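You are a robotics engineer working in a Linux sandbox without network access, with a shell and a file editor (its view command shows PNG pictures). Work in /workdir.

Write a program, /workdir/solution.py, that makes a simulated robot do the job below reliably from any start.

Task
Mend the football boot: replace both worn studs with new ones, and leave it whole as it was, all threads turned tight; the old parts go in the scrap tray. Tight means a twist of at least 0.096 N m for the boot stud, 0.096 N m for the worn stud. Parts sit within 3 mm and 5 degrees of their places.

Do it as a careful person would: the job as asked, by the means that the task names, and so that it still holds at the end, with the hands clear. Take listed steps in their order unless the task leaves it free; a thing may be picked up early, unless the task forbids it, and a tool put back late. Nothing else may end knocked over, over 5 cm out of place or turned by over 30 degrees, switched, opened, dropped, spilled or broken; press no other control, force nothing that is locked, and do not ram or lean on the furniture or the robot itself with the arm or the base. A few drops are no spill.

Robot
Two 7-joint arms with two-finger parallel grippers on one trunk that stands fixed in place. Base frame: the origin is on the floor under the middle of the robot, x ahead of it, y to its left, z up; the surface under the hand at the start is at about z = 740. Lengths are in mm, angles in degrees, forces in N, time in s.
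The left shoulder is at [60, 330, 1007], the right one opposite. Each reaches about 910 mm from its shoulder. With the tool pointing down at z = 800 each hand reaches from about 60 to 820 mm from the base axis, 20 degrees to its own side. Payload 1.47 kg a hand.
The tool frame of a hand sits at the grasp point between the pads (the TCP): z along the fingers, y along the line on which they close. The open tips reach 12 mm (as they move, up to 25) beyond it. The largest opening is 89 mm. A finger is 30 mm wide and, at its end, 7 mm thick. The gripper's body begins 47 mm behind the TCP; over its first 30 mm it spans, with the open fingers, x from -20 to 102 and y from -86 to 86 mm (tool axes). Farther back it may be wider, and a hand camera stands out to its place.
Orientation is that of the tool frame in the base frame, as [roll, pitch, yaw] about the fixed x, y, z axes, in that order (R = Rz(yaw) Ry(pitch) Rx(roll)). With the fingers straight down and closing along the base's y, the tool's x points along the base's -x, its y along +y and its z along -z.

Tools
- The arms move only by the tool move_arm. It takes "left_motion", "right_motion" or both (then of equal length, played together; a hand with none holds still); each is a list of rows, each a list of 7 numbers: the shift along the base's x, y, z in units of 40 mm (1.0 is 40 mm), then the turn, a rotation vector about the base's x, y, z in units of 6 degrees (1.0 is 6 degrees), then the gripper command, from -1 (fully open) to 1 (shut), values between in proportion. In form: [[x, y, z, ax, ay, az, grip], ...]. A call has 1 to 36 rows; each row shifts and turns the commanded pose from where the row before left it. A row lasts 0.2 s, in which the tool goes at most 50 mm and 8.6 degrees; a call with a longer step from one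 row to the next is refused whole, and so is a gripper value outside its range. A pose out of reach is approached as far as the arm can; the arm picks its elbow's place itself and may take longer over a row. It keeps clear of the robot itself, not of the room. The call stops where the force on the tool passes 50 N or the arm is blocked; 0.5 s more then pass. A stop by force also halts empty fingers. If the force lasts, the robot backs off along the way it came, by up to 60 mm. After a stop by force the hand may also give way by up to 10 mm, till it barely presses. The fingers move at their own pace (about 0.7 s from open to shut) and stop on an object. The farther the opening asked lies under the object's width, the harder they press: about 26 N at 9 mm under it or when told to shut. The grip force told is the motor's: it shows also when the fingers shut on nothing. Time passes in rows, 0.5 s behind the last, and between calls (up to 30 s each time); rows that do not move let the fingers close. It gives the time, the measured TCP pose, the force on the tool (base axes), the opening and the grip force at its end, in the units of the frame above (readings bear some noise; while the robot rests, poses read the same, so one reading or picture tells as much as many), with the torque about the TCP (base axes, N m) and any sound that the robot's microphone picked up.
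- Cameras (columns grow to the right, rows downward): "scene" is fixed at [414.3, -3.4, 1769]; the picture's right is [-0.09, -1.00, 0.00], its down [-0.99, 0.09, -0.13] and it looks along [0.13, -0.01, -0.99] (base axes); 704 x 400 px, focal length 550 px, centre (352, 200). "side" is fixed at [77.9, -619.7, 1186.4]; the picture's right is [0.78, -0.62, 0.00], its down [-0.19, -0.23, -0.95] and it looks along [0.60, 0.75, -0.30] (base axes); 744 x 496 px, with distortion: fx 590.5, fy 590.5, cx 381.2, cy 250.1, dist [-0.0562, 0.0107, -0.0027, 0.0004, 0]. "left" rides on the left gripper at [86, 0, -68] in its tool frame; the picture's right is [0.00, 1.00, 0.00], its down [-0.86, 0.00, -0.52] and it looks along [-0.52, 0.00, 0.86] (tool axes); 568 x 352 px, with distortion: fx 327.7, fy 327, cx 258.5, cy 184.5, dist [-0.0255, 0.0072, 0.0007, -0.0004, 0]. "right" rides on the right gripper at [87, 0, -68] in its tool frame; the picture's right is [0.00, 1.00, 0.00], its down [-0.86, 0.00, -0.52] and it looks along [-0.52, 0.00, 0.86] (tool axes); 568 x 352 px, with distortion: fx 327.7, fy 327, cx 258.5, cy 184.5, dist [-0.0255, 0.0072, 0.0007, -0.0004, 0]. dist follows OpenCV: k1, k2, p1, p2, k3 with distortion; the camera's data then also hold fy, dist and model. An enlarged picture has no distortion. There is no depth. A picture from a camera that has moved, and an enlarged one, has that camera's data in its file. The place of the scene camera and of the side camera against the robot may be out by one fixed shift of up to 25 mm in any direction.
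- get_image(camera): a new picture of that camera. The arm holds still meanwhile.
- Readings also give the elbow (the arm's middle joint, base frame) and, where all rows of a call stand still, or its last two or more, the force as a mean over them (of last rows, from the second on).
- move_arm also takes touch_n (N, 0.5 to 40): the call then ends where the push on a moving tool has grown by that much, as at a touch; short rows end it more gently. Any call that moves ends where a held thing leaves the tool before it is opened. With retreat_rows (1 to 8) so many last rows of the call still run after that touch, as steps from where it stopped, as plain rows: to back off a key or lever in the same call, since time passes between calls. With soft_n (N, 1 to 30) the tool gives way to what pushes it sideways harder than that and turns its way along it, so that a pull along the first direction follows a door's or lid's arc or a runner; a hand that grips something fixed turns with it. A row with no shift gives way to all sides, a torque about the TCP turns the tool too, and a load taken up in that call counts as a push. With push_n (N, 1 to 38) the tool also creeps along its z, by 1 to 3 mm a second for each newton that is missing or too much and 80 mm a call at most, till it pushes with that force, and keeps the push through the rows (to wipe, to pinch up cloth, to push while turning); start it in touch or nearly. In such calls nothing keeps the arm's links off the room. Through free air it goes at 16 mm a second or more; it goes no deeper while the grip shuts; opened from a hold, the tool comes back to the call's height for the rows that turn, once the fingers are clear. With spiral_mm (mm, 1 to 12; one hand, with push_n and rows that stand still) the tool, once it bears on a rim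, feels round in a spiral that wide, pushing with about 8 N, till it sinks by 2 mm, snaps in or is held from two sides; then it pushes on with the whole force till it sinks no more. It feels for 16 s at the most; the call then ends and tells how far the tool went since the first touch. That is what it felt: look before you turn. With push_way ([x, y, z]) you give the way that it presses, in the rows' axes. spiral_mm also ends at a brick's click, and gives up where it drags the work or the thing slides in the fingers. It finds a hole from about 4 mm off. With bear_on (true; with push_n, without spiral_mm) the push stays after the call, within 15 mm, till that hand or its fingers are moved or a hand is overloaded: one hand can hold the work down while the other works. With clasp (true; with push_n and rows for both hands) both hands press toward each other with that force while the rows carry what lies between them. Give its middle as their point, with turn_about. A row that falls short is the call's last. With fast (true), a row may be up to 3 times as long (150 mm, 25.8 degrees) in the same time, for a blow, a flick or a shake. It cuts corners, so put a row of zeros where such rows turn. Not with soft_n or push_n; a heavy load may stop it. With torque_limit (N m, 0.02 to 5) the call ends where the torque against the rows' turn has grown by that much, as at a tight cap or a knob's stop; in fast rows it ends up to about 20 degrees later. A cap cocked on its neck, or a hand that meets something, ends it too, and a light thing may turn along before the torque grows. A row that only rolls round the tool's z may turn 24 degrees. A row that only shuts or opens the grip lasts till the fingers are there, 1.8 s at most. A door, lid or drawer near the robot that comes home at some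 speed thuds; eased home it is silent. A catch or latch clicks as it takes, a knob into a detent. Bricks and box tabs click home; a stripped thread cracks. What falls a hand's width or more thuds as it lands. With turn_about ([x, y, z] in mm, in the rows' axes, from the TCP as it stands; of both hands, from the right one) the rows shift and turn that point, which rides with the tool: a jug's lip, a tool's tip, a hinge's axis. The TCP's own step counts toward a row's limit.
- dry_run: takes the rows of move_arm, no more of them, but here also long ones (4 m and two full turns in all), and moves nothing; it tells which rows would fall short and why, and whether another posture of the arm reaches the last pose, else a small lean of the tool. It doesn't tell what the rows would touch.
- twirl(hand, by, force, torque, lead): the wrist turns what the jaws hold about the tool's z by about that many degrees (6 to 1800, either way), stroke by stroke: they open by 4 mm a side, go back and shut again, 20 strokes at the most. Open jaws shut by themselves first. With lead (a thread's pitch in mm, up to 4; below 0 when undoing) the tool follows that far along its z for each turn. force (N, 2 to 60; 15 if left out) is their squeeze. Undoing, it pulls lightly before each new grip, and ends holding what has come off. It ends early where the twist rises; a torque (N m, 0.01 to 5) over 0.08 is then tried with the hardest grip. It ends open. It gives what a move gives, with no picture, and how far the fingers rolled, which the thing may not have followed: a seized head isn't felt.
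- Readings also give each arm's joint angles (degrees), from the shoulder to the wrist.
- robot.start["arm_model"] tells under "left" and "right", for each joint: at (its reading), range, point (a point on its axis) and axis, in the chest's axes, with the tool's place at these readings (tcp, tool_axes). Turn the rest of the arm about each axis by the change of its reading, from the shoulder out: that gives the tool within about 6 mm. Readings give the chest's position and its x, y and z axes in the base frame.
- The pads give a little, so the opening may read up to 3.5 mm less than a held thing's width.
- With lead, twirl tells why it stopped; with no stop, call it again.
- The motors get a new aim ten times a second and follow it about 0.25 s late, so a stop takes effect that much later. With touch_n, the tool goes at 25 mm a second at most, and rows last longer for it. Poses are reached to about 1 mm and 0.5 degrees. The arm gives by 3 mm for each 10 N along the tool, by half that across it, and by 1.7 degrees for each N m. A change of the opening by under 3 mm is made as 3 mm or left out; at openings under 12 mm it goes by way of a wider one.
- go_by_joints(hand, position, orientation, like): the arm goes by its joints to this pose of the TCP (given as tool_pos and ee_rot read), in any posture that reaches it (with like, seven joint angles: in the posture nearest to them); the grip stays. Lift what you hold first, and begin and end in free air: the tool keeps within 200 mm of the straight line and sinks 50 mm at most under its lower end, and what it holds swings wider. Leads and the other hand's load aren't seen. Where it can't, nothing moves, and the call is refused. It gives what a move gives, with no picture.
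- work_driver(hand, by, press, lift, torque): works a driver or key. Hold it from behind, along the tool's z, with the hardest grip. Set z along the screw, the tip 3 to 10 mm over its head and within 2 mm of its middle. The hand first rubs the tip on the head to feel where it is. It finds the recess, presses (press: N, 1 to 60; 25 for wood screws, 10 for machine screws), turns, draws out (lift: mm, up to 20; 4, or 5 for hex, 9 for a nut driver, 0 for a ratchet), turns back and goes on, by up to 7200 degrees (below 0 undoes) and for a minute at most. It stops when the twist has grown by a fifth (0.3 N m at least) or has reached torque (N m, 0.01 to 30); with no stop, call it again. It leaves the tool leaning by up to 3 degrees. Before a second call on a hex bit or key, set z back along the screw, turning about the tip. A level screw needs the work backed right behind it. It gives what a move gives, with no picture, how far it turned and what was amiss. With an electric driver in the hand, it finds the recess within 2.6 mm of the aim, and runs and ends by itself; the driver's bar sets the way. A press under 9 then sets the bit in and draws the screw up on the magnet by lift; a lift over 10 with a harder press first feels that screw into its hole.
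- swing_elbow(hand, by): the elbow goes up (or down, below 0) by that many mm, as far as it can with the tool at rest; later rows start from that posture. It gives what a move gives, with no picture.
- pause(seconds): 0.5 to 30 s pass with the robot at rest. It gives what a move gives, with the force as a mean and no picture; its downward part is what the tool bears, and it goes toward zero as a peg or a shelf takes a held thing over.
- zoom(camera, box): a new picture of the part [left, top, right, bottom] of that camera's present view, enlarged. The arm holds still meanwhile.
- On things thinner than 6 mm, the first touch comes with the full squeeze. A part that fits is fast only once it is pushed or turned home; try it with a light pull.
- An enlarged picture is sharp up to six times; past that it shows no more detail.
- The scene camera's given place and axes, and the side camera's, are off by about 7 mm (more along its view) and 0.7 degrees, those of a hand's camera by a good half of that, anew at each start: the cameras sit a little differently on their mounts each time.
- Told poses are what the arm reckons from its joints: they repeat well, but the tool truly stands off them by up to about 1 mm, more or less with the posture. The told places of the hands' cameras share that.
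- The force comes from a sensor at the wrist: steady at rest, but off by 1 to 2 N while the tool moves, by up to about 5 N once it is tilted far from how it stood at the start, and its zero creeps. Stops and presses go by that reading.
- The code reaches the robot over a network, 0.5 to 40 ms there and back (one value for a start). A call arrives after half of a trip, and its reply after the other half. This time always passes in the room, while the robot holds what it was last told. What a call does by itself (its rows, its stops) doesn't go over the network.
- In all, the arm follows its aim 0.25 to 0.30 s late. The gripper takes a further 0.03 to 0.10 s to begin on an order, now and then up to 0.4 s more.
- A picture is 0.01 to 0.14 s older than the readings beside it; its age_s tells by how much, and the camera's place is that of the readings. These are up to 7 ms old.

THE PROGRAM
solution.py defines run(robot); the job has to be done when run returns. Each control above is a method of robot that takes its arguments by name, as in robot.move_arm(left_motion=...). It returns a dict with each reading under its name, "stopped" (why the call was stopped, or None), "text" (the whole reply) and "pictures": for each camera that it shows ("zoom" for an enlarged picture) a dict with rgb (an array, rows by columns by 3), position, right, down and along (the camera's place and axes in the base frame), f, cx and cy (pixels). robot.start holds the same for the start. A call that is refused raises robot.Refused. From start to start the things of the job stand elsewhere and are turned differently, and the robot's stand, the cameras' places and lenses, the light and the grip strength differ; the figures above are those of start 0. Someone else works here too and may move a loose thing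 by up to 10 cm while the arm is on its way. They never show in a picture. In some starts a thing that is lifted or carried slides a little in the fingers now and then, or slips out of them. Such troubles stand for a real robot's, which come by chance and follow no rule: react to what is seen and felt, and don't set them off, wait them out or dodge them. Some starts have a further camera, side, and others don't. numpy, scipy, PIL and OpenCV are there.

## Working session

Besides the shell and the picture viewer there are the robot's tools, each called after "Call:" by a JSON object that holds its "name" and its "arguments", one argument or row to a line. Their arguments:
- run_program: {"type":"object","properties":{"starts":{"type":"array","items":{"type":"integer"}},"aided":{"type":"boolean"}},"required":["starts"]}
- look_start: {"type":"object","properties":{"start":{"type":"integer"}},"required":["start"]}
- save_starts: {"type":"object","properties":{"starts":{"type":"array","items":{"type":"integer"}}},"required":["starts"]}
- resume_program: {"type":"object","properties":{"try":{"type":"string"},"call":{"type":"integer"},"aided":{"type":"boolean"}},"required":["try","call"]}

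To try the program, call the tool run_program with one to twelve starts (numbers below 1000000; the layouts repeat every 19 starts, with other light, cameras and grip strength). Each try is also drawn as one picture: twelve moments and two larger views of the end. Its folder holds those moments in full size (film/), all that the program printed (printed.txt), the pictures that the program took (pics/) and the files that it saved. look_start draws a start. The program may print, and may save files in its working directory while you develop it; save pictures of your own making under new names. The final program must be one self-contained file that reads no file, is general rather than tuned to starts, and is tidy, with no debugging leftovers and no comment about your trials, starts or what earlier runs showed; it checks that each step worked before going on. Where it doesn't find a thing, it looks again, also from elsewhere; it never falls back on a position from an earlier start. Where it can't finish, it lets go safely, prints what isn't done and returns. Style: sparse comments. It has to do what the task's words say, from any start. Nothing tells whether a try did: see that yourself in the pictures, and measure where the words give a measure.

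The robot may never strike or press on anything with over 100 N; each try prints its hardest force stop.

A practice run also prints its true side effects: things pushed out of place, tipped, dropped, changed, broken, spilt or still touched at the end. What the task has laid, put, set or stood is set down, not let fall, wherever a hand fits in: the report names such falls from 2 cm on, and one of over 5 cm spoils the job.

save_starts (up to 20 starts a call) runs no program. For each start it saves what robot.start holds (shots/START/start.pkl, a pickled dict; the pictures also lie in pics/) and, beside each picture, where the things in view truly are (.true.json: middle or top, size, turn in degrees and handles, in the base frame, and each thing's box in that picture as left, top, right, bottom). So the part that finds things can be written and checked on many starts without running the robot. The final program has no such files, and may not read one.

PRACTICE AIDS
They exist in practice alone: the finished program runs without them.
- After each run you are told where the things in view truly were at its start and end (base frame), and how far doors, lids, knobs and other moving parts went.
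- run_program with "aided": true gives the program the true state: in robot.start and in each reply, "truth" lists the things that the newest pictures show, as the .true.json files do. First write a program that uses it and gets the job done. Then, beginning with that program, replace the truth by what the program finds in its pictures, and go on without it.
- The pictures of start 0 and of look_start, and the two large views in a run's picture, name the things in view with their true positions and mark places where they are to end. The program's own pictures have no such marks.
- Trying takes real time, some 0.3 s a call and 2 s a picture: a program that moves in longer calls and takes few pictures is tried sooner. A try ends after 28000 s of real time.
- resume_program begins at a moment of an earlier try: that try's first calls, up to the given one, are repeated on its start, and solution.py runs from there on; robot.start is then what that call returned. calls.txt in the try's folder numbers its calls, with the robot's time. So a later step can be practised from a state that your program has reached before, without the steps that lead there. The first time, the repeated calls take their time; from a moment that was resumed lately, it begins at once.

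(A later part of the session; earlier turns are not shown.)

View /workdir/v/scene0.png

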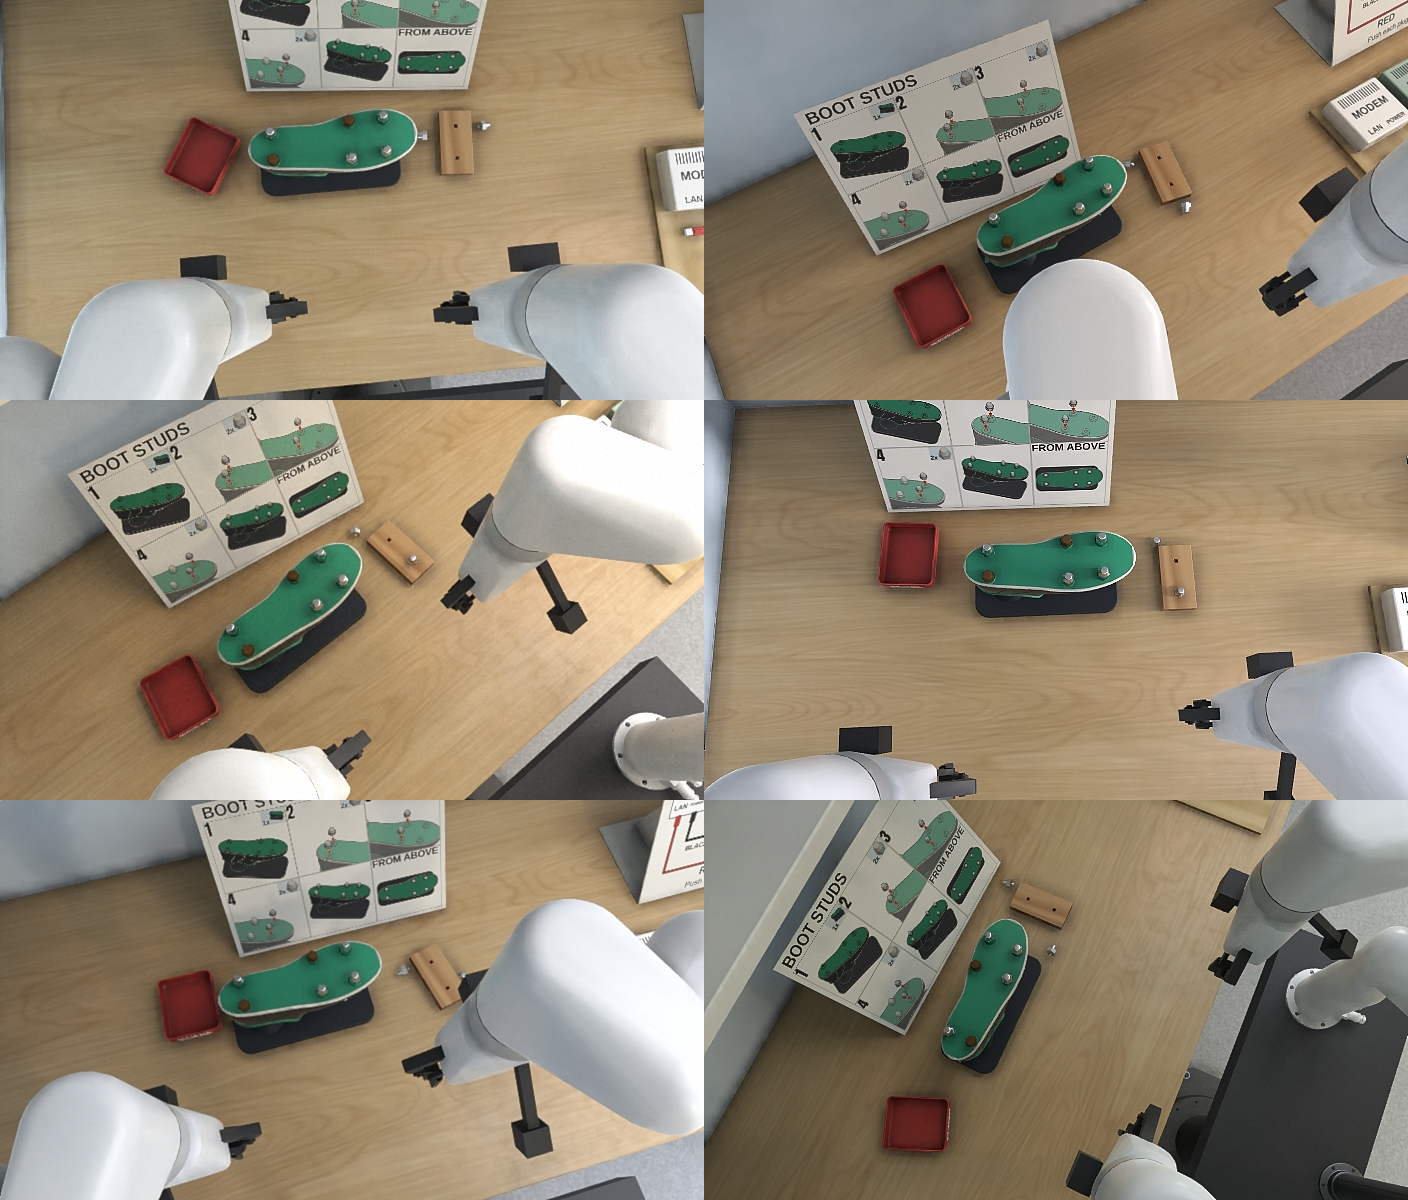

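View /workdir/v/scene1.png

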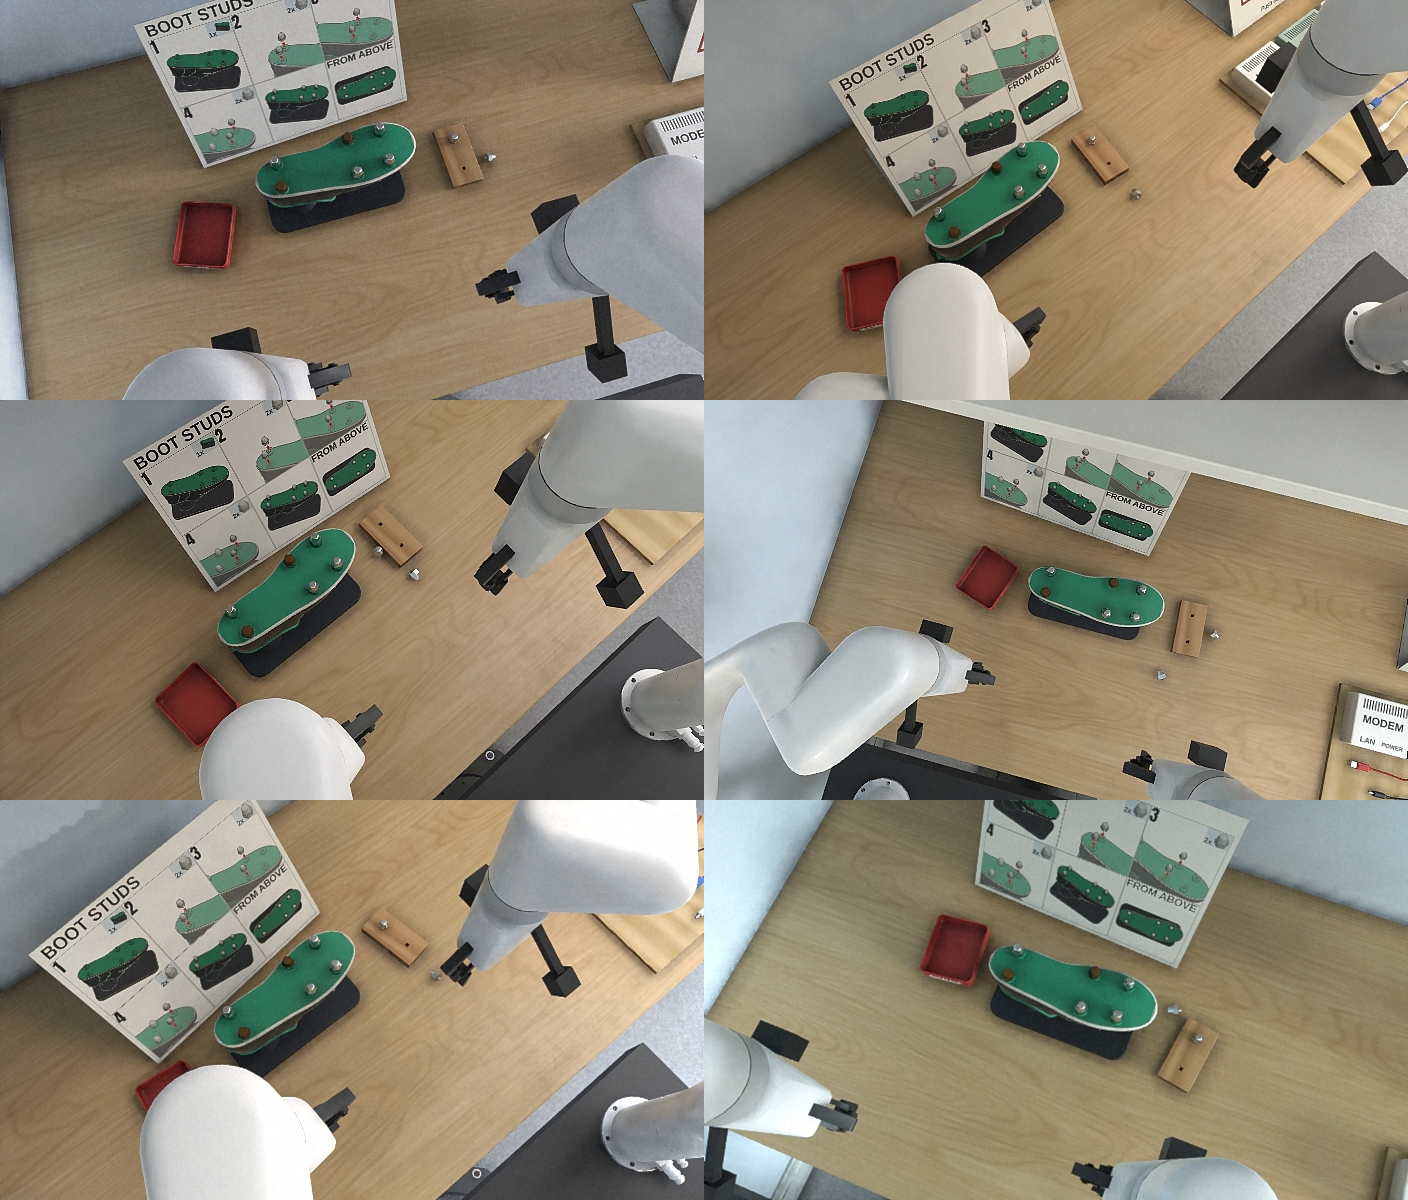

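View /workdir/v/scene2.png

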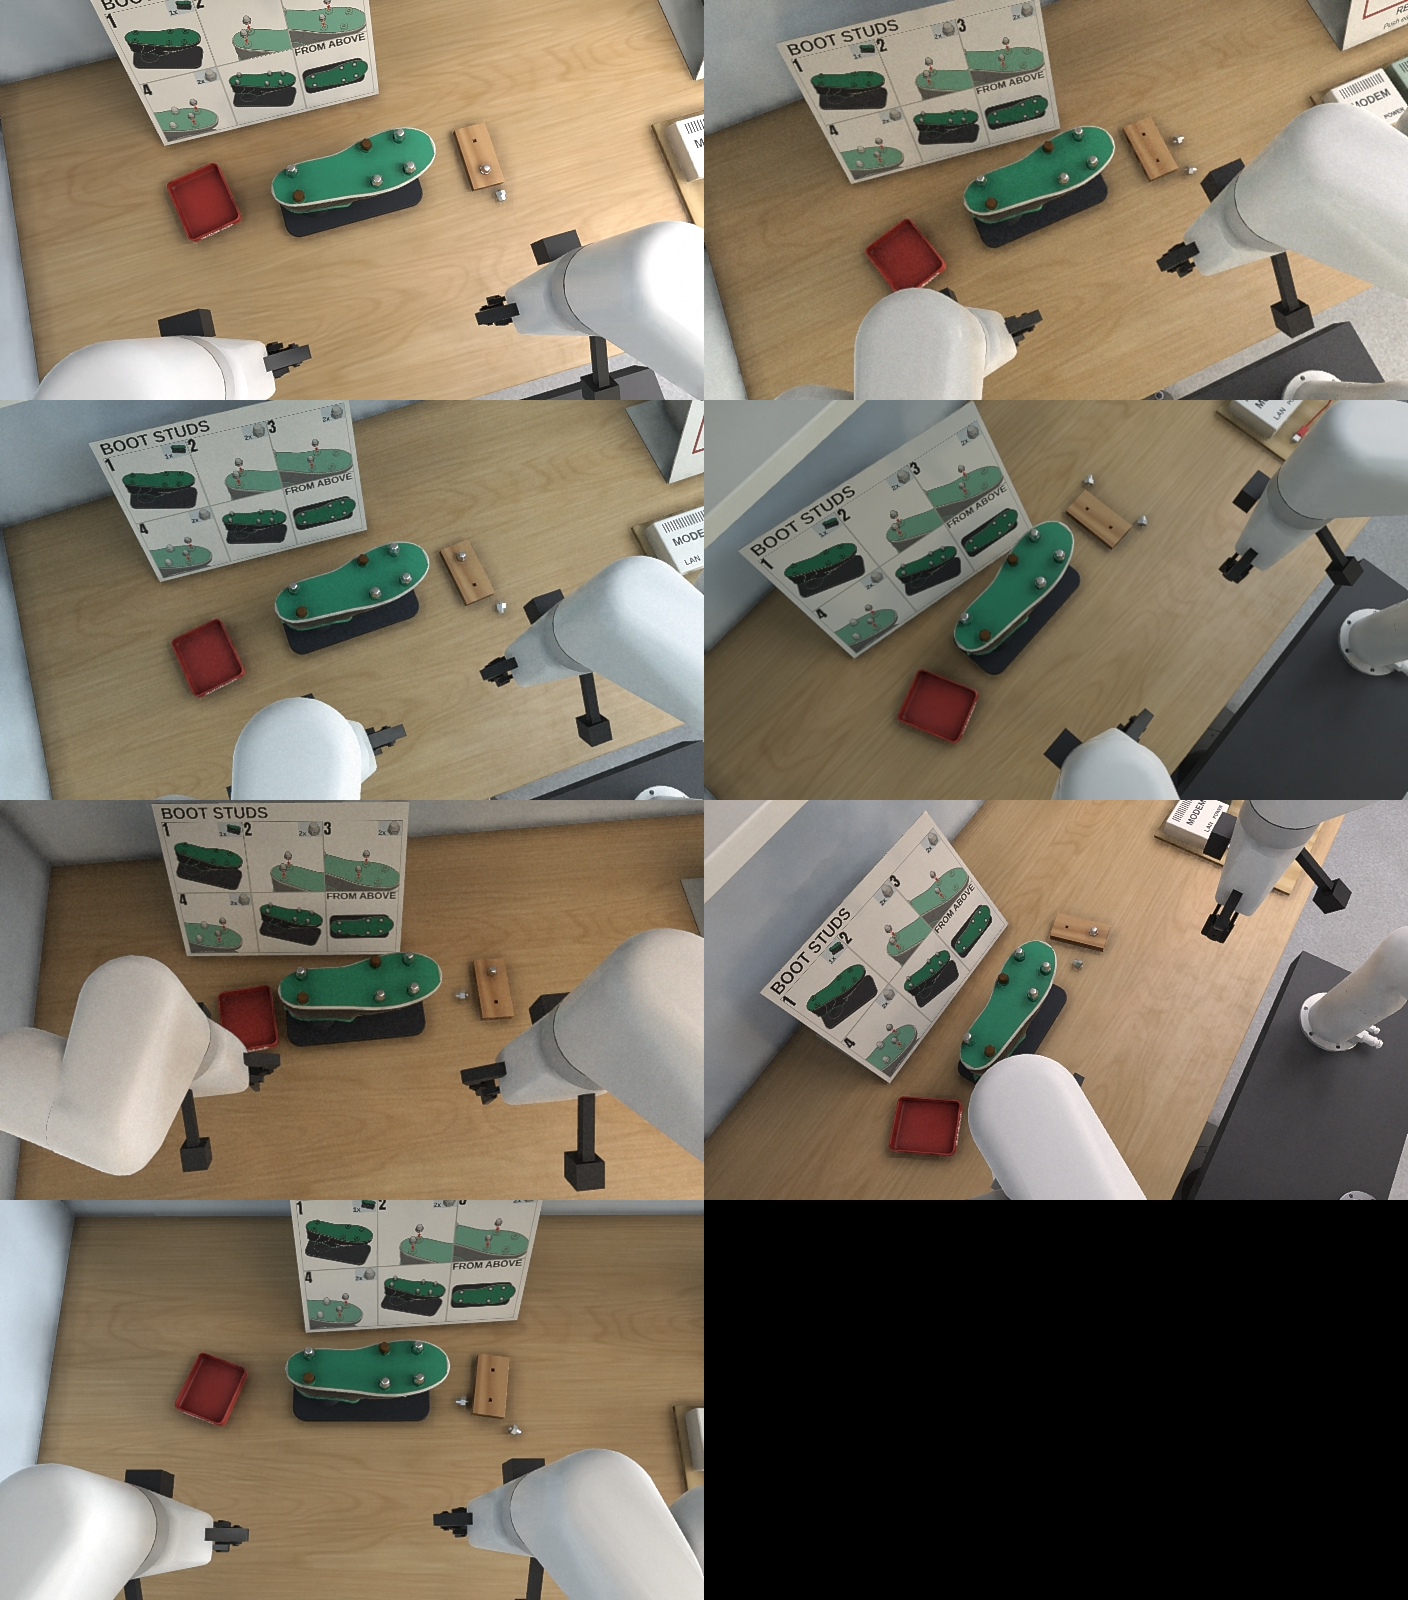

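View /workdir/v/side0.png

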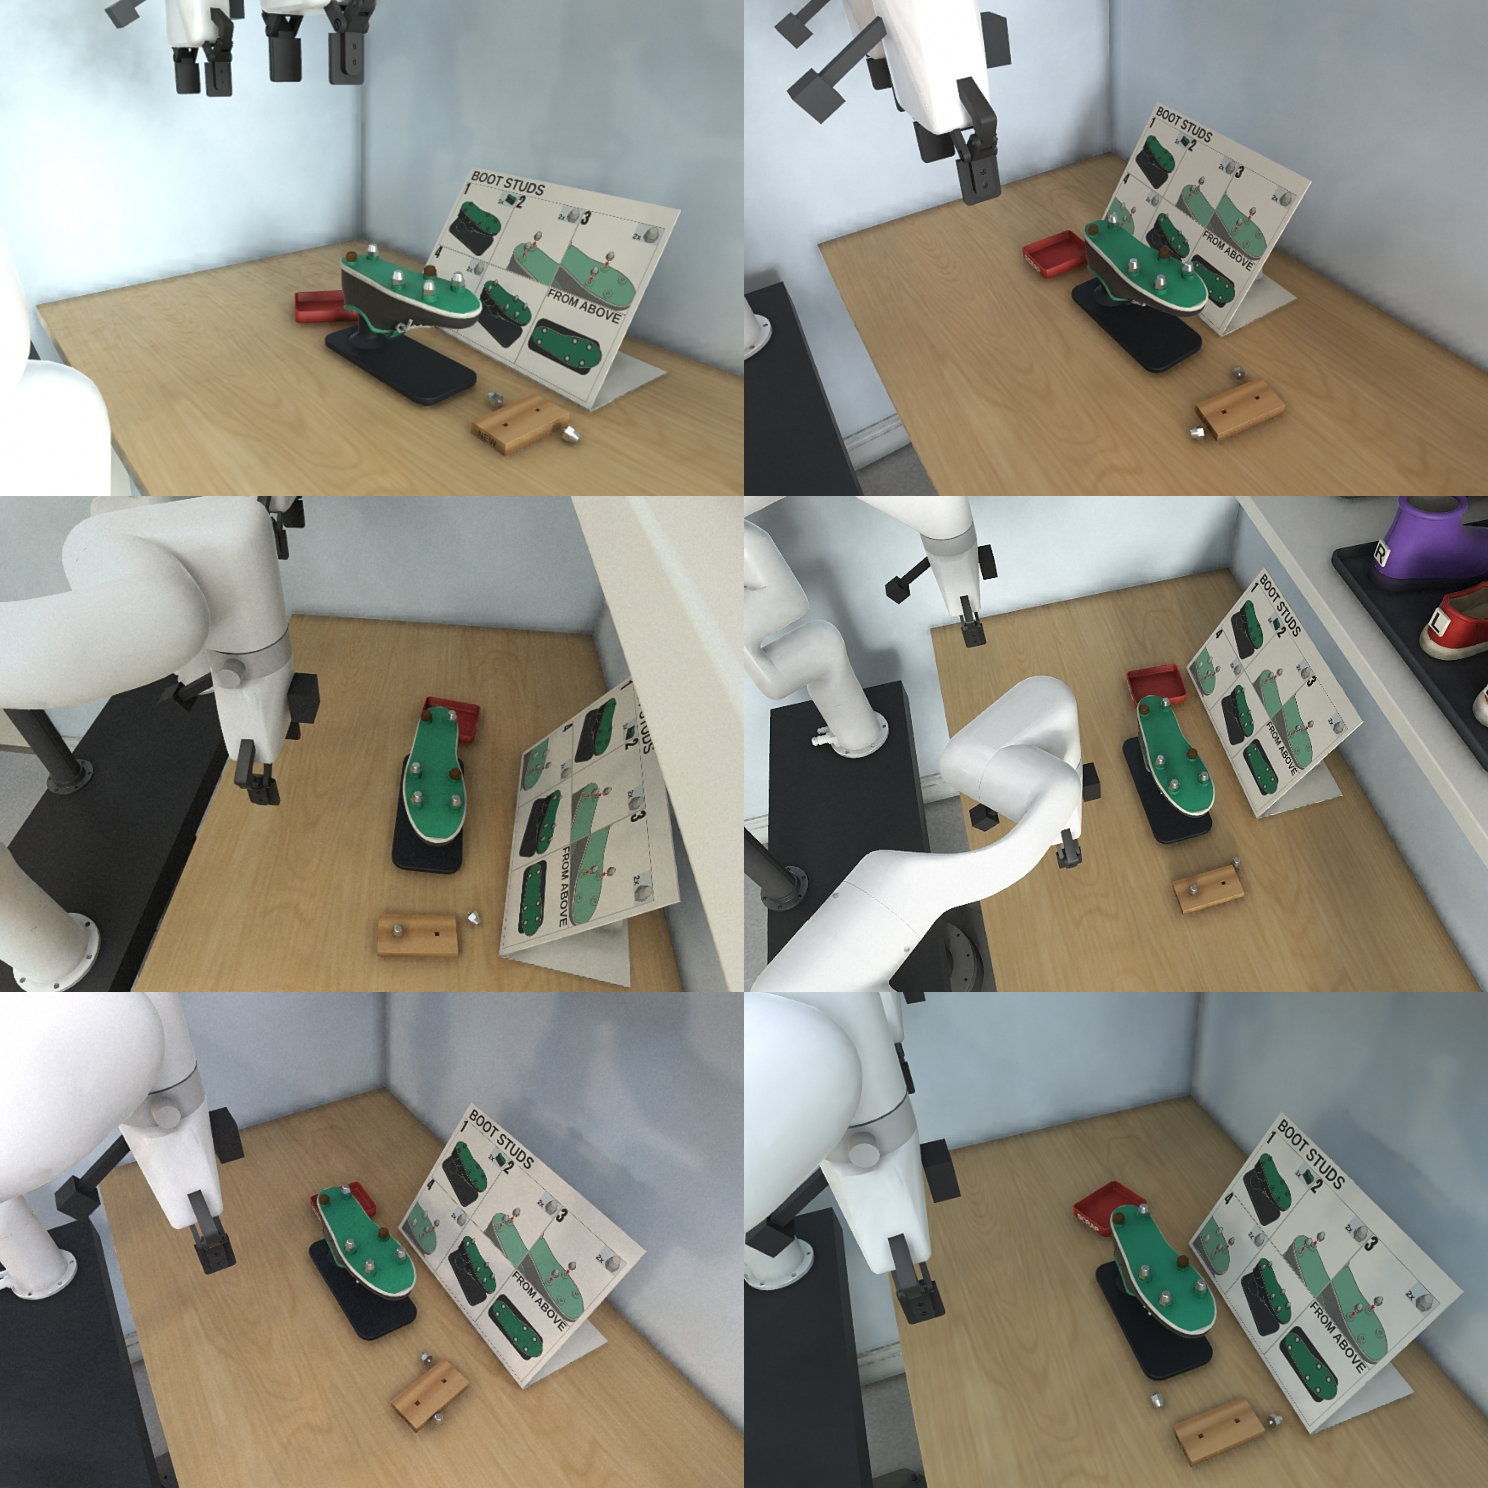

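```bash
cd /workdir; cat > solution.py <<'E'
import numpy as np
from PIL import Image
def run(robot):
    def z(cam,box,name):
        r=robot.zoom(camera=cam,box=box)
        p=r['pictures']['zoom']
        print(name,{k:(v if k!='rgb' else v.shape) for k,v in p.items()})
        print(r['text'])
        Image.fromarray(p['rgb']).save(name+'.png')
    z('side',[420,160,700,420],'card')
    z('side',[460,380,600,460],'studs')
    z('side',[330,235,490,335],'boot')
    z('scene',[400,100,510,180],'sc')
    r=robot.move_arm(right_motion=[[1,0,-1,0,0,0,-1]]*5)
    print(r['text']); print(r.keys(), r['pictures'].keys())
    r=robot.move_arm(right_motion=[[0.3,-0.4,-0.6,0,0,0,-1]]*5)
    print(r['text'])
    r=robot.get_image(camera='right')
    print(r['text'])
    z('right',[150,150,400,305],'hand')
    r=robot.dry_run(right_motion=[[0,0,0,0,0,5,-1]]*10)
    print(r['text'])
    r=robot.dry_run(right_motion=[[0,0,0,0,0,-5,-1]]*10)
    print(r['text']); print(r.keys())
    print(dir(robot))
E
```

```text
(no output)
```

Call:
{"name": "run_program", "arguments": {
  "starts": [0],
  "aided": true
}}

```text
start 0: the program crashed; ended at 1 s after 5 calls; force stops 0; side effects: none; picture: runs/002_start0/film.png
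truly, at the start (base frame, mm): boot stud middle [647.0, -283.0, 749.0], turned -146.0 degrees; boot stud middle [629.0, 98.0, 899.0], turned -90.0 degrees; boot stud middle [577.0, -27.0, 899.0], turned -90.0 degrees; boot stud middle [638.0, -168.0, 748.0], turned -4.0 degrees; boot stud middle [584.0, -83.0, 899.0], turned -90.0 degrees; boot stud middle [640.0, -83.0, 899.0], turned -90.0 degrees; worn stud middle [586.0, 98.0, 896.0], turned -90.0 degrees; worn stud middle [639.0, -27.0, 896.0], turned -90.0 degrees; scrap tray top [635.0, 245.0, 744.0], turned -120.0 degrees; football boot middle [608.0, 1.0, 816.0], turned -90.0 degrees
truly, at the end (base frame, mm): boot stud middle [647.0, -283.0, 749.0], turned -146.0 degrees; boot stud middle [629.0, 98.0, 899.0], turned -90.0 degrees; boot stud middle [577.0, -27.0, 899.0], turned -90.0 degrees; boot stud middle [638.0, -168.0, 748.0], turned -4.0 degrees; boot stud middle [584.0, -83.0, 899.0], turned -90.0 degrees; boot stud middle [640.0, -83.0, 899.0], turned -90.0 degrees; worn stud middle [586.0, 98.0, 896.0], turned -90.0 degrees; worn stud middle [639.0, -27.0, 896.0], turned -90.0 degrees; scrap tray top [635.0, 245.0, 744.0], turned -120.0 degrees; football boot middle [608.0, 1.0, 816.0], turned -90.0 degrees
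card {'position': array([  77.9, -619.7, 1186.4]), 'right': array([ 0.7812, -0.6242,  0.    ]), 'down': array([-0.1862, -0.233 , -0.9545]), 'along': array([ 0.5958,  0.7457, -0.2983]), 'f': 1113.4, 'cx': 28.3, 'cy': 171.5, 'age_s': 0.033, 'rgb': (500, 744, 3)}
1.89 times; it has an f, cx and cy of its own
studs {'position': array([  77.9, -619.7, 1186.4]), 'right': array([ 0.7812, -0.6242,  0.    ]), 'down': array([-0.1862, -0.233 , -0.9545]), 'along': array([ 0.5958,  0.7457, -0.2983]), 'f': 3068.1, 'cx': -411.5, 'cy': -644.8, 'age_s': 0.052, 'rgb': (500, 744, 3)}
5.20 times; it has an f, cx and cy of its own
boot {'position': array([  77.9, -619.7, 1186.4]), 'right': array([ 0.7812, -0.6242,  0.    ]), 'down': array([-0.1862, -0.233 , -0.9545]), 'along': array([ 0.5958,  0.7457, -0.2983]), 'f': 2737.4, 'cx': 237.8, 'cy': 87.3, 'age_s': 0.024, 'rgb': (500, 744, 3)}
4.64 times; it has an f, cx and cy of its own
sc {'position': array([ 414.3,   -3.4, 1769. ]), 'right': array([-0.0904, -0.9959,  0.    ]), 'down': array([-0.9876,  0.0897, -0.129 ]), 'along': array([ 0.1285, -0.0117, -0.9916]), 'f': 2747.5, 'cx': -163.0, 'cy': 500.0, 'age_s': 0.042, 'rgb': (400, 704, 3)}
5.00 times; it has an f, cx and cy of its own
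Traceback (most recent call last):
  File "solution.py", line 14, in run
    r=robot.move_arm(right_motion=[[1,0,-1,0,0,0,-1]]*5)
Refused: row 1 steps farther than a row can; nothing moved
```

```bash
cd /workdir; ls -R runs/002_start0 | head -40; sed -i 's/\[\[1,0,-1,0,0,0,-1\]\]\*5/[[0.8,0,-0.8,0,0,0,-1]]*6/' solution.py; python3 -c "
from PIL import Image
M=Image.new('RGB',(1488,1000))
import glob
for k,n in enumerate(['card','studs','boot','sc']):
    f=glob.glob(f'runs/002_start0/**/{n}.png',recursive=True)[0]
    M.paste(Image.open(f),(k%2*744,k//2*500))
M.save('v/a.png')"
```

```text
runs/002_start0:
boot.png
calls.txt
card.png
film
film.png
pics
printed.txt
sc.png
solution.py
studs.png

runs/002_start0/film:
00_0s.png
01_0s.png
02_0s.png
03_0s.png
04_0s.png
05_0s.png
06_1s.png
07_1s.png
08_1s.png
09_1s.png
10_1s.png
11_1s.png

runs/002_start0/pics:
000_left.json
000_left.png
000_right.json
000_right.png
000_scene.json
000_scene.png
000_side.json
000_side.png
001_zoom.json
001_zoom.png
002_zoom.json
002_zoom.png
003_zoom.json
```

View /workdir/v/a.png

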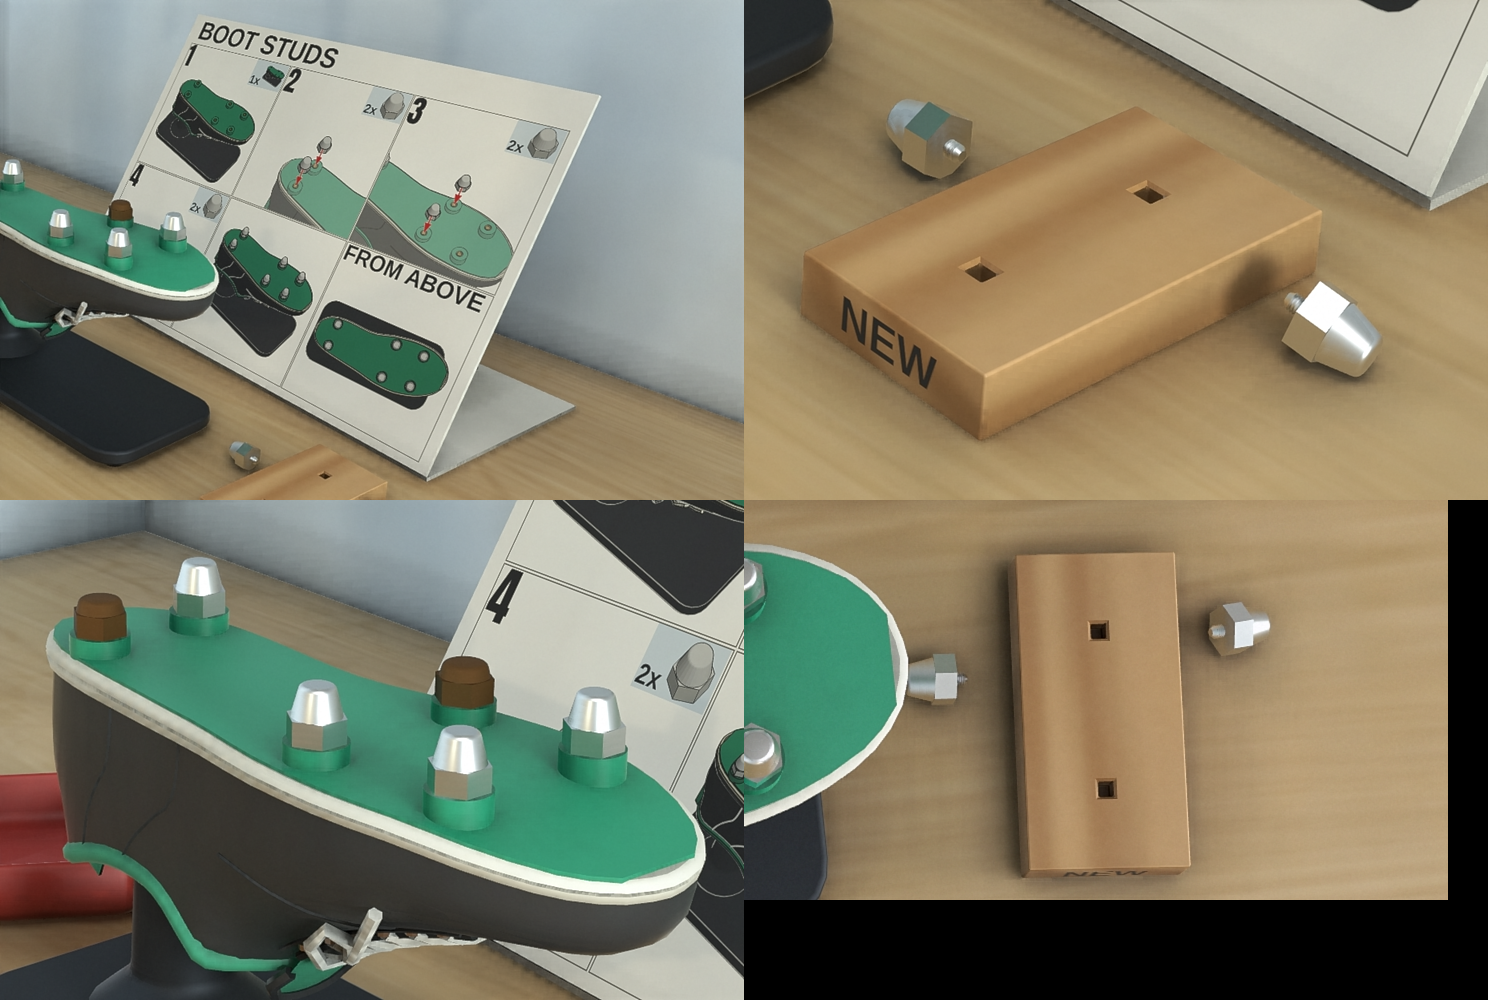

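Call:
{"name": "run_program", "arguments": {
  "starts": [0],
  "aided": true
}}

```text
start 0: the program ran to its end; ended at 5 s after 10 calls; force stops 0; side effects: none; picture: runs/003_start0/film.png
truly, at the start (base frame, mm): boot stud middle [647.0, -283.0, 749.0], turned -146.0 degrees; boot stud middle [629.0, 98.0, 899.0], turned -90.0 degrees; boot stud middle [577.0, -27.0, 899.0], turned -90.0 degrees; boot stud middle [638.0, -168.0, 748.0], turned -4.0 degrees; boot stud middle [584.0, -83.0, 899.0], turned -90.0 degrees; boot stud middle [640.0, -83.0, 899.0], turned -90.0 degrees; worn stud middle [586.0, 98.0, 896.0], turned -90.0 degrees; worn stud middle [639.0, -27.0, 896.0], turned -90.0 degrees; scrap tray top [635.0, 245.0, 744.0], turned -120.0 degrees; football boot middle [608.0, 1.0, 816.0], turned -90.0 degrees
truly, at the end (base frame, mm): boot stud middle [647.0, -283.0, 749.0], turned -146.0 degrees; boot stud middle [629.0, 98.0, 899.0], turned -90.0 degrees; boot stud middle [577.0, -27.0, 899.0], turned -90.0 degrees; boot stud middle [638.0, -168.0, 748.0], turned -4.0 degrees; boot stud middle [584.0, -83.0, 899.0], turned -90.0 degrees; boot stud middle [640.0, -83.0, 899.0], turned -90.0 degrees; worn stud middle [586.0, 98.0, 896.0], turned -90.0 degrees; worn stud middle [639.0, -27.0, 896.0], turned -90.0 degrees; scrap tray top [635.0, 245.0, 744.0], turned -120.0 degrees; stud block middle [619.0, -227.0, 749.0], turned -94.0 degrees; football boot middle [608.0, 1.0, 816.0], turned -90.0 degrees; boot stud leaflet middle [834.0, -61.0, 873.0], turned -95.0 degrees
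2, -48.1, 103.4, 8.9, 69.3, -167.7]
right_elbow: [136.0, -266.2, 1287.9]
right joints allow a turn about the tool's z of: [360.0, -10.0]
chest position: [-0.1, -0.1, 1007.0]
chest axes: [[1.0, 0.0, 0.0], [0.0, 1.0, 0.0], [0.0, 0.0, 1.0]]
dict_keys(['stopped', 'text', 't', 'left_tool_pos', 'left_ee_rot', 'left_contact_force', 'left_moment', 'left_finger_gap', 'left_finger_force', 'left_joint angles', 'left_elbow', 'right_tool_pos', 'right_ee_rot', 'right_contact_force', 'right_moment', 'right_finger_gap', 'right_finger_force', 'right_joint angles', 'right_elbow', "right joints allow a turn about the tool's z of", 'chest position', 'chest axes', 'truth', 'pictures']) dict_keys([])
t: 5.2
left_tool_pos: [371.4, 122.6, 1161.4]
left_ee_rot: [-180.0, 0.0, -180.0]
left_contact_force: [-0.2, 0.1, 0.3]
left_moment: [-0.02, -0.03, -0.01]
left_finger_gap: 88.9
left_finger_force: 0.1
left_joint angles: [50.6, -17.8, -13.2, 102.4, -4.0, 95.0, -142.4]
left_elbow: [43.0, 369.2, 1302.0]
right_tool_pos: [606.7, -244.0, 871.6]
right_ee_rot: [180.0, -0.1, -179.9]
right_contact_force: [0.0, 0.0, 0.0]
right_moment: [0.01, 0.01, 0.01]
right_finger_gap: 88.9
right_finger_force: 0.1
right_joint angles: [21.2, 22.1, -13.7, 105.0, 6.4, 53.7, -175.4]
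right_elbow: [211.0, -285.0, 1258.9]
right joints allow a turn about the tool's z of: [360.0, 0.0]
chest position: [-0.1, -0.1, 1007.0]
chest axes: [[1.0, 0.0, 0.0], [0.0, 1.0, 0.0], [0.0, 0.0, 1.0]]
taken
hand {'position': array([ 520. , -245.1,  939.1]), 'right': array([-1.3e-03,  1.0e+00,  4.0e-04]), 'down': array([0.8556, 0.0009, 0.5175]), 'along': array([ 0.5175,  0.001 , -0.8556]), 'f': 735.7, 'cx': 246.2, 'cy': 77.9, 'age_s': 0.027, 'rgb': (351, 568, 3)}
2.25 times; it has an f, cx and cy of its own
right hand would fall short: row 2, 3, 4, 5, 6, 7, 8 (row 2: joint 7 at its end (1 is at the shoulder); short by 0.0 mm and 14.0 degrees; another posture of the arm reaches the last pose)
every row is in reach
dict_keys(['stopped', 'text', 'every row is in reach', 'truth', 'pictures'])
['Refused', '__class__', '__delattr__', '__dict__', '__dir__', '__doc__', '__eq__', '__firstlineno__', '__format__', '__ge__', '__getattr__', '__getattribute__', '__getstate__', '__gt__', '__hash__', '__init__', '__init_subclass__', '__le__', '__lt__', '__module__', '__ne__', '__new__', '__reduce__', '__reduce_ex__', '__repr__', '__setattr__', '__sizeof__', '__static_attributes__', '__str__', '__subclasshook__', '__weakref__', '_answer', '_n', 'start']
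```

```bash
cd /workdir; cat runs/003_start0/calls.txt; sed -n 9,32p runs/003_start0/printed.txt; ls runs/003_start0/pics; python3 -c "
from PIL import Image
M=Image.new('RGB',(1136,352))
M.paste(Image.open('runs/003_start0/pics/005_right.png'),(0,0))
M.paste(Image.open('runs/003_start0/hand.png'),(568,0))
M.save('v/a.png')"
```

```text
1 0.1 s zoom
2 0.3 s zoom
3 0.5 s zoom
4 0.7 s zoom
5 3.4 s move_arm
6 5.2 s move_arm
7 5.2 s get_image
8 5.2 s zoom
9 5.3 s dry_run
10 5.3 s dry_run
t: 3.4
left_tool_pos: [371.4, 122.6, 1161.4]
left_ee_rot: [-180.0, 0.0, -180.0]
left_contact_force: [0.1, 0.2, 0.5]
left_moment: [-0.02, 0.02, -0.02]
left_finger_gap: 88.9
left_finger_force: 0.1
left_joint angles: [50.6, -17.8, -13.2, 102.4, -4.0, 95.0, -142.4]
left_elbow: [43.0, 369.2, 1302.0]
right_tool_pos: [547.0, -163.7, 991.6]
right_ee_rot: [180.0, 0.0, -179.9]
right_contact_force: [-0.1, -0.1, 0.0]
right_moment: [0.02, -0.02, 0.0]
right_finger_gap: 88.9
right_finger_force: 0.1
right_joint angles: [63.2, 11.2, -48.1, 103.4, 8.9, 69.3, -167.7]
right_elbow: [136.0, -266.2, 1287.9]
right joints allow a turn about the tool's z of: [360.0, -10.0]
chest position: [-0.1, -0.1, 1007.0]
chest axes: [[1.0, 0.0, 0.0], [0.0, 1.0, 0.0], [0.0, 0.0, 1.0]]
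dict_keys(['stopped', 'text', 't', 'left_tool_pos', 'left_ee_rot', 'left_contact_force', 'left_moment', 'left_finger_gap', 'left_finger_force', 'left_joint angles', 'left_elbow', 'right_tool_pos', 'right_ee_rot', 'right_contact_force', 'right_moment', 'right_finger_gap', 'right_finger_force', 'right_joint angles', 'right_elbow', "right joints allow a turn about the tool's z of", 'chest position', 'chest axes', 'truth', 'pictures']) dict_keys([])
t: 5.2
left_tool_pos: [371.4, 122.6, 1161.4]
left_ee_rot: [-180.0, 0.0, -180.0]
000_left.json
000_left.png
000_right.json
000_right.png
000_scene.json
000_scene.png
000_side.json
000_side.png
001_zoom.json
001_zoom.png
002_zoom.json
002_zoom.png
003_zoom.json
003_zoom.png
004_zoom.json
004_zoom.png
008_right.json
008_right.png
009_zoom.json
009_zoom.pngTraceback (most recent call last):
  File "<string>", line 4, in <module>
    M.paste(Image.open('runs/003_start0/pics/005_right.png'),(0,0))
            ~~~~~~~~~~^^^^^^^^^^^^^^^^^^^^^^^^^^^^^^^^^^^^^^
    fp = builtins.open(filename, "rb")
FileNotFoundError: [Errno 2] No such file or directory: 'runs/003_start0/pics/005_right.png'
```

View /workdir/runs/003_start0/film.png

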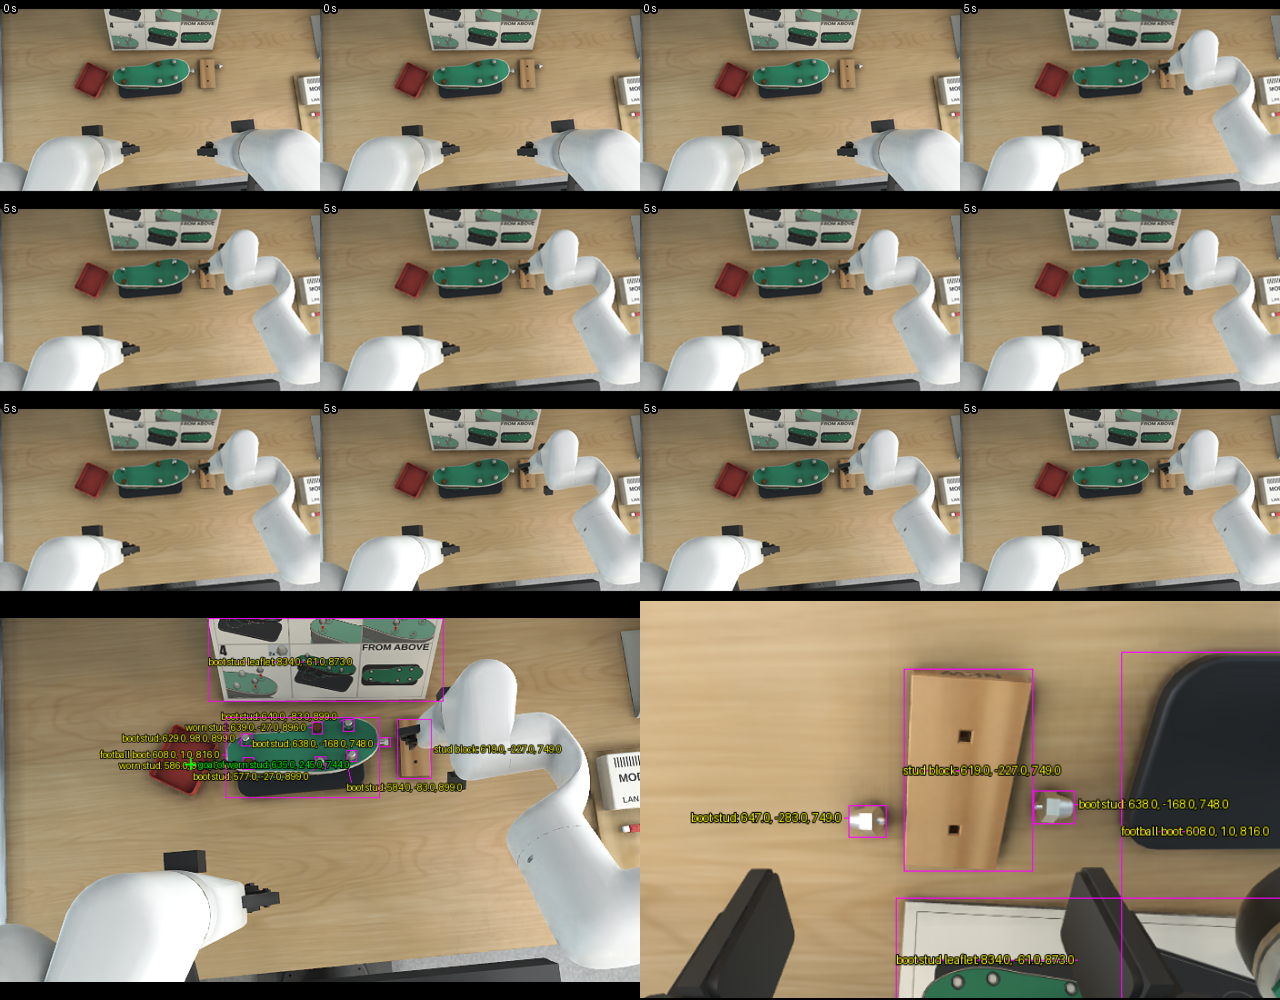

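```bash
cd /workdir; cat > xlib.py <<'E'
import numpy as np, time, pickle
from PIL import Image
from scipy.spatial.transform import Rotation as Rot
def rv(v): return Rot.from_rotvec(np.radians(np.asarray(v,float))).as_matrix()
DOWN=np.diag([-1.,1,-1])
def Rz(a): return rv([0,0,a])
def gcmd(gap): return float(np.clip(1-2*gap/88.9,-1,1))
class X:
    def __init__(s,robot):
        s.r=robot; s.last=robot.start; s.grip={'left':-1.,'right':-1.}; s.n=0
        for h in s.grip:
            if s.last[h+'_finger_force']>3: s.grip[h]=1.
            else: s.grip[h]=gcmd(s.last[h+'_finger_gap'])
    def call(s,name,**k):
        r=getattr(s.r,name)(**k)
        if 'left_tool_pos' in r: s.last=r
        return r
    def pose(s,h):
        return np.array(s.last[h+'_tool_pos'],float),Rot.from_euler('xyz',s.last[h+'_ee_rot'],degrees=True).as_matrix()
    def rows(s,h,p,R,grip=None,step=40,turn=8):
        p0,R0=s.pose(h)
        if grip is not None: s.grip[h]=grip
        d=np.asarray(p,float)-p0; w=np.degrees(Rot.from_matrix(R@R0.T).as_rotvec())
        n=int(max(1,np.ceil(np.linalg.norm(d)/step),np.ceil(np.linalg.norm(w)/turn)))
        return [[*(d/n/40),*(w/n/6),s.grip[h]]]*n
    def go(s,h,p,R=None,grip=None,step=40,turn=8,**k):
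        if R is None: R=s.pose(h)[1]
        rows=s.rows(h,p,R,grip,step,turn)
        rows=[[float(v) for v in r] for r in rows]
        for i in range(0,len(rows),36):
            r=s.call('move_arm',**{h+'_motion':rows[i:i+36]},**k)
            if r['stopped']: break
        return r
    def by(s,h,d,**k):
        return s.go(h,s.pose(h)[0]+d,**k)
    def g(s,h,grip):
        s.grip[h]=grip
        return s.call('move_arm',**{h+'_motion':[[0,0,0,0,0,0,grip]]})
    def say(s,h,tag='',r=None):
        L=s.last
        print(tag,'t',L['t'],L[h+'_tool_pos'],L[h+'_ee_rot'],'F',L[h+'_contact_force'],'M',L[h+'_moment'],'gap',L[h+'_finger_gap'],L[h+'_finger_force'],'q',L[h+'_joint angles'],'STOP',L['stopped'])
        std=('t:','left_','right_','chest ','left joints','right joints')
        for l in (r or L)['text'].split('\n'):
            if not l.startswith(std): print('     >',l)
    def truth(s,names=('stud',)):
        r=s.r.get_image(camera='side')
        for t in r.get('truth',[]):
            if any(n in t['name'] for n in names): print('    T',t['name'],t.get('centre'),t.get('yaw'),t.get('tilt'))
    def cam(s,c):
        p=dict(s.r.start['pictures'][c]) if c in s.r.start.get('pictures',{}) and c in('side','scene') else None
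        if p is None: p=s.r.get_image(camera=c)['pictures'][c]
        return p
    def zoomat(s,c,P,size,name):
        p=s.cam(c); d=np.asarray(P,float)-p['position']; z=d@p['along']
        u=p['cx']+p['f']*(d@p['right'])/z; v=p['cy']+p['f']*(d@p['down'])/z
        H,W=p['rgb'].shape[:2]; w=p['f']*size/z/2; hh=w*H/W
        box=[int(max(0,u-w)),int(max(0,v-hh)),int(min(W,u+w)),int(min(H,v+hh))]
        q=s.r.zoom(camera=c,box=box)['pictures']['zoom']
        s.n+=1
        Image.fromarray(q['rgb']).save(f'z{s.n:02d}_{name}.png')
        pickle.dump((q,{k:v for k,v in s.last.items() if k!='pictures'}),open(f'z{s.n:02d}_{name}.pkl','wb'))
        return q
E
cat > mont.py <<'E'
import sys,glob
from PIL import Image,ImageDraw
def mont(files,cols=3,out='v/a.png',scale=1.0):
    ims=[Image.open(f).convert('RGB') for f in files]
    ims=[i.resize((int(i.width*scale),int(i.height*scale)),Image.LANCZOS) for i in ims]
    w=max(i.width for i in ims);h=max(i.height for i in ims)
    M=Image.new('RGB',(w*min(cols,len(ims)),h*((len(ims)+cols-1)//cols)))
    for k,i in enumerate(ims):
        ImageDraw.Draw(i).text((4,2),'/'.join(files[k].split('/')[-2:]),fill=(255,0,255))
        M.paste(i,(k%cols*w,k//cols*h))
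    M.save(out)
if __name__=='__main__':
    mont(sys.argv[3:],int(sys.argv[1]),scale=float(sys.argv[2]))
E
cat > e1.py <<'E'
def run(robot):
    x=X(robot); h='left'
    # tip offset on the table
    x.go(h,[400,150,800],DOWN,grip=gcmd(17)); x.say(h,'above table')
    x.go(h,[400,150,770]); x.say(h)
    x.by(h,[0,0,-15],step=1,touch_n=2); x.say(h,'touch')
    x.by(h,[0,0,20]); 
    R=rv([0,-45,0])@DOWN
    x.go(h,[400,150,790],R); x.say(h,'tilt')
    x.by(h,[0,0,-35],step=1,touch_n=2); x.say(h,'touch45')
    x.by(h,[0,0,20]); 
    x.go(h,[450,150,960],DOWN,grip=gcmd(30))
    x.go(h,[586,98,950]); x.say(h)
    x.zoomat('left',[586,98,900],60,'above')
    x.go(h,[586,98,919.5],step=10); x.say(h,'down')
    x.zoomat('left',[586,98,900],60,'down')
    x.zoomat('side',[586,98,900],200,'down')
    x.g(h,gcmd(8)); x.say(h,'grip')
    x.zoomat('left',[586,98,900],60,'grip')
    r=x.call('twirl',hand=h,by=-360,lead=-1.0); x.say(h,'twirl')
    x.truth(('worn',))
    x.zoomat('left',[586,98,900],60,'tw1')
    r=x.call('twirl',hand=h,by=-360,lead=-1.0); x.say(h,'twirl')
    x.truth(('worn',))
    x.zoomat('left',[586,98,900],60,'tw2')
    r=x.call('twirl',hand=h,by=-1440,lead=-1.0); x.say(h,'twirl')
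    x.truth(('worn',))
    x.zoomat('left',[586,98,900],60,'tw3')
    x.zoomat('side',[586,98,900],200,'tw3')
E
cat xlib.py e1.py > solution.py
```

```text
(no output)
```

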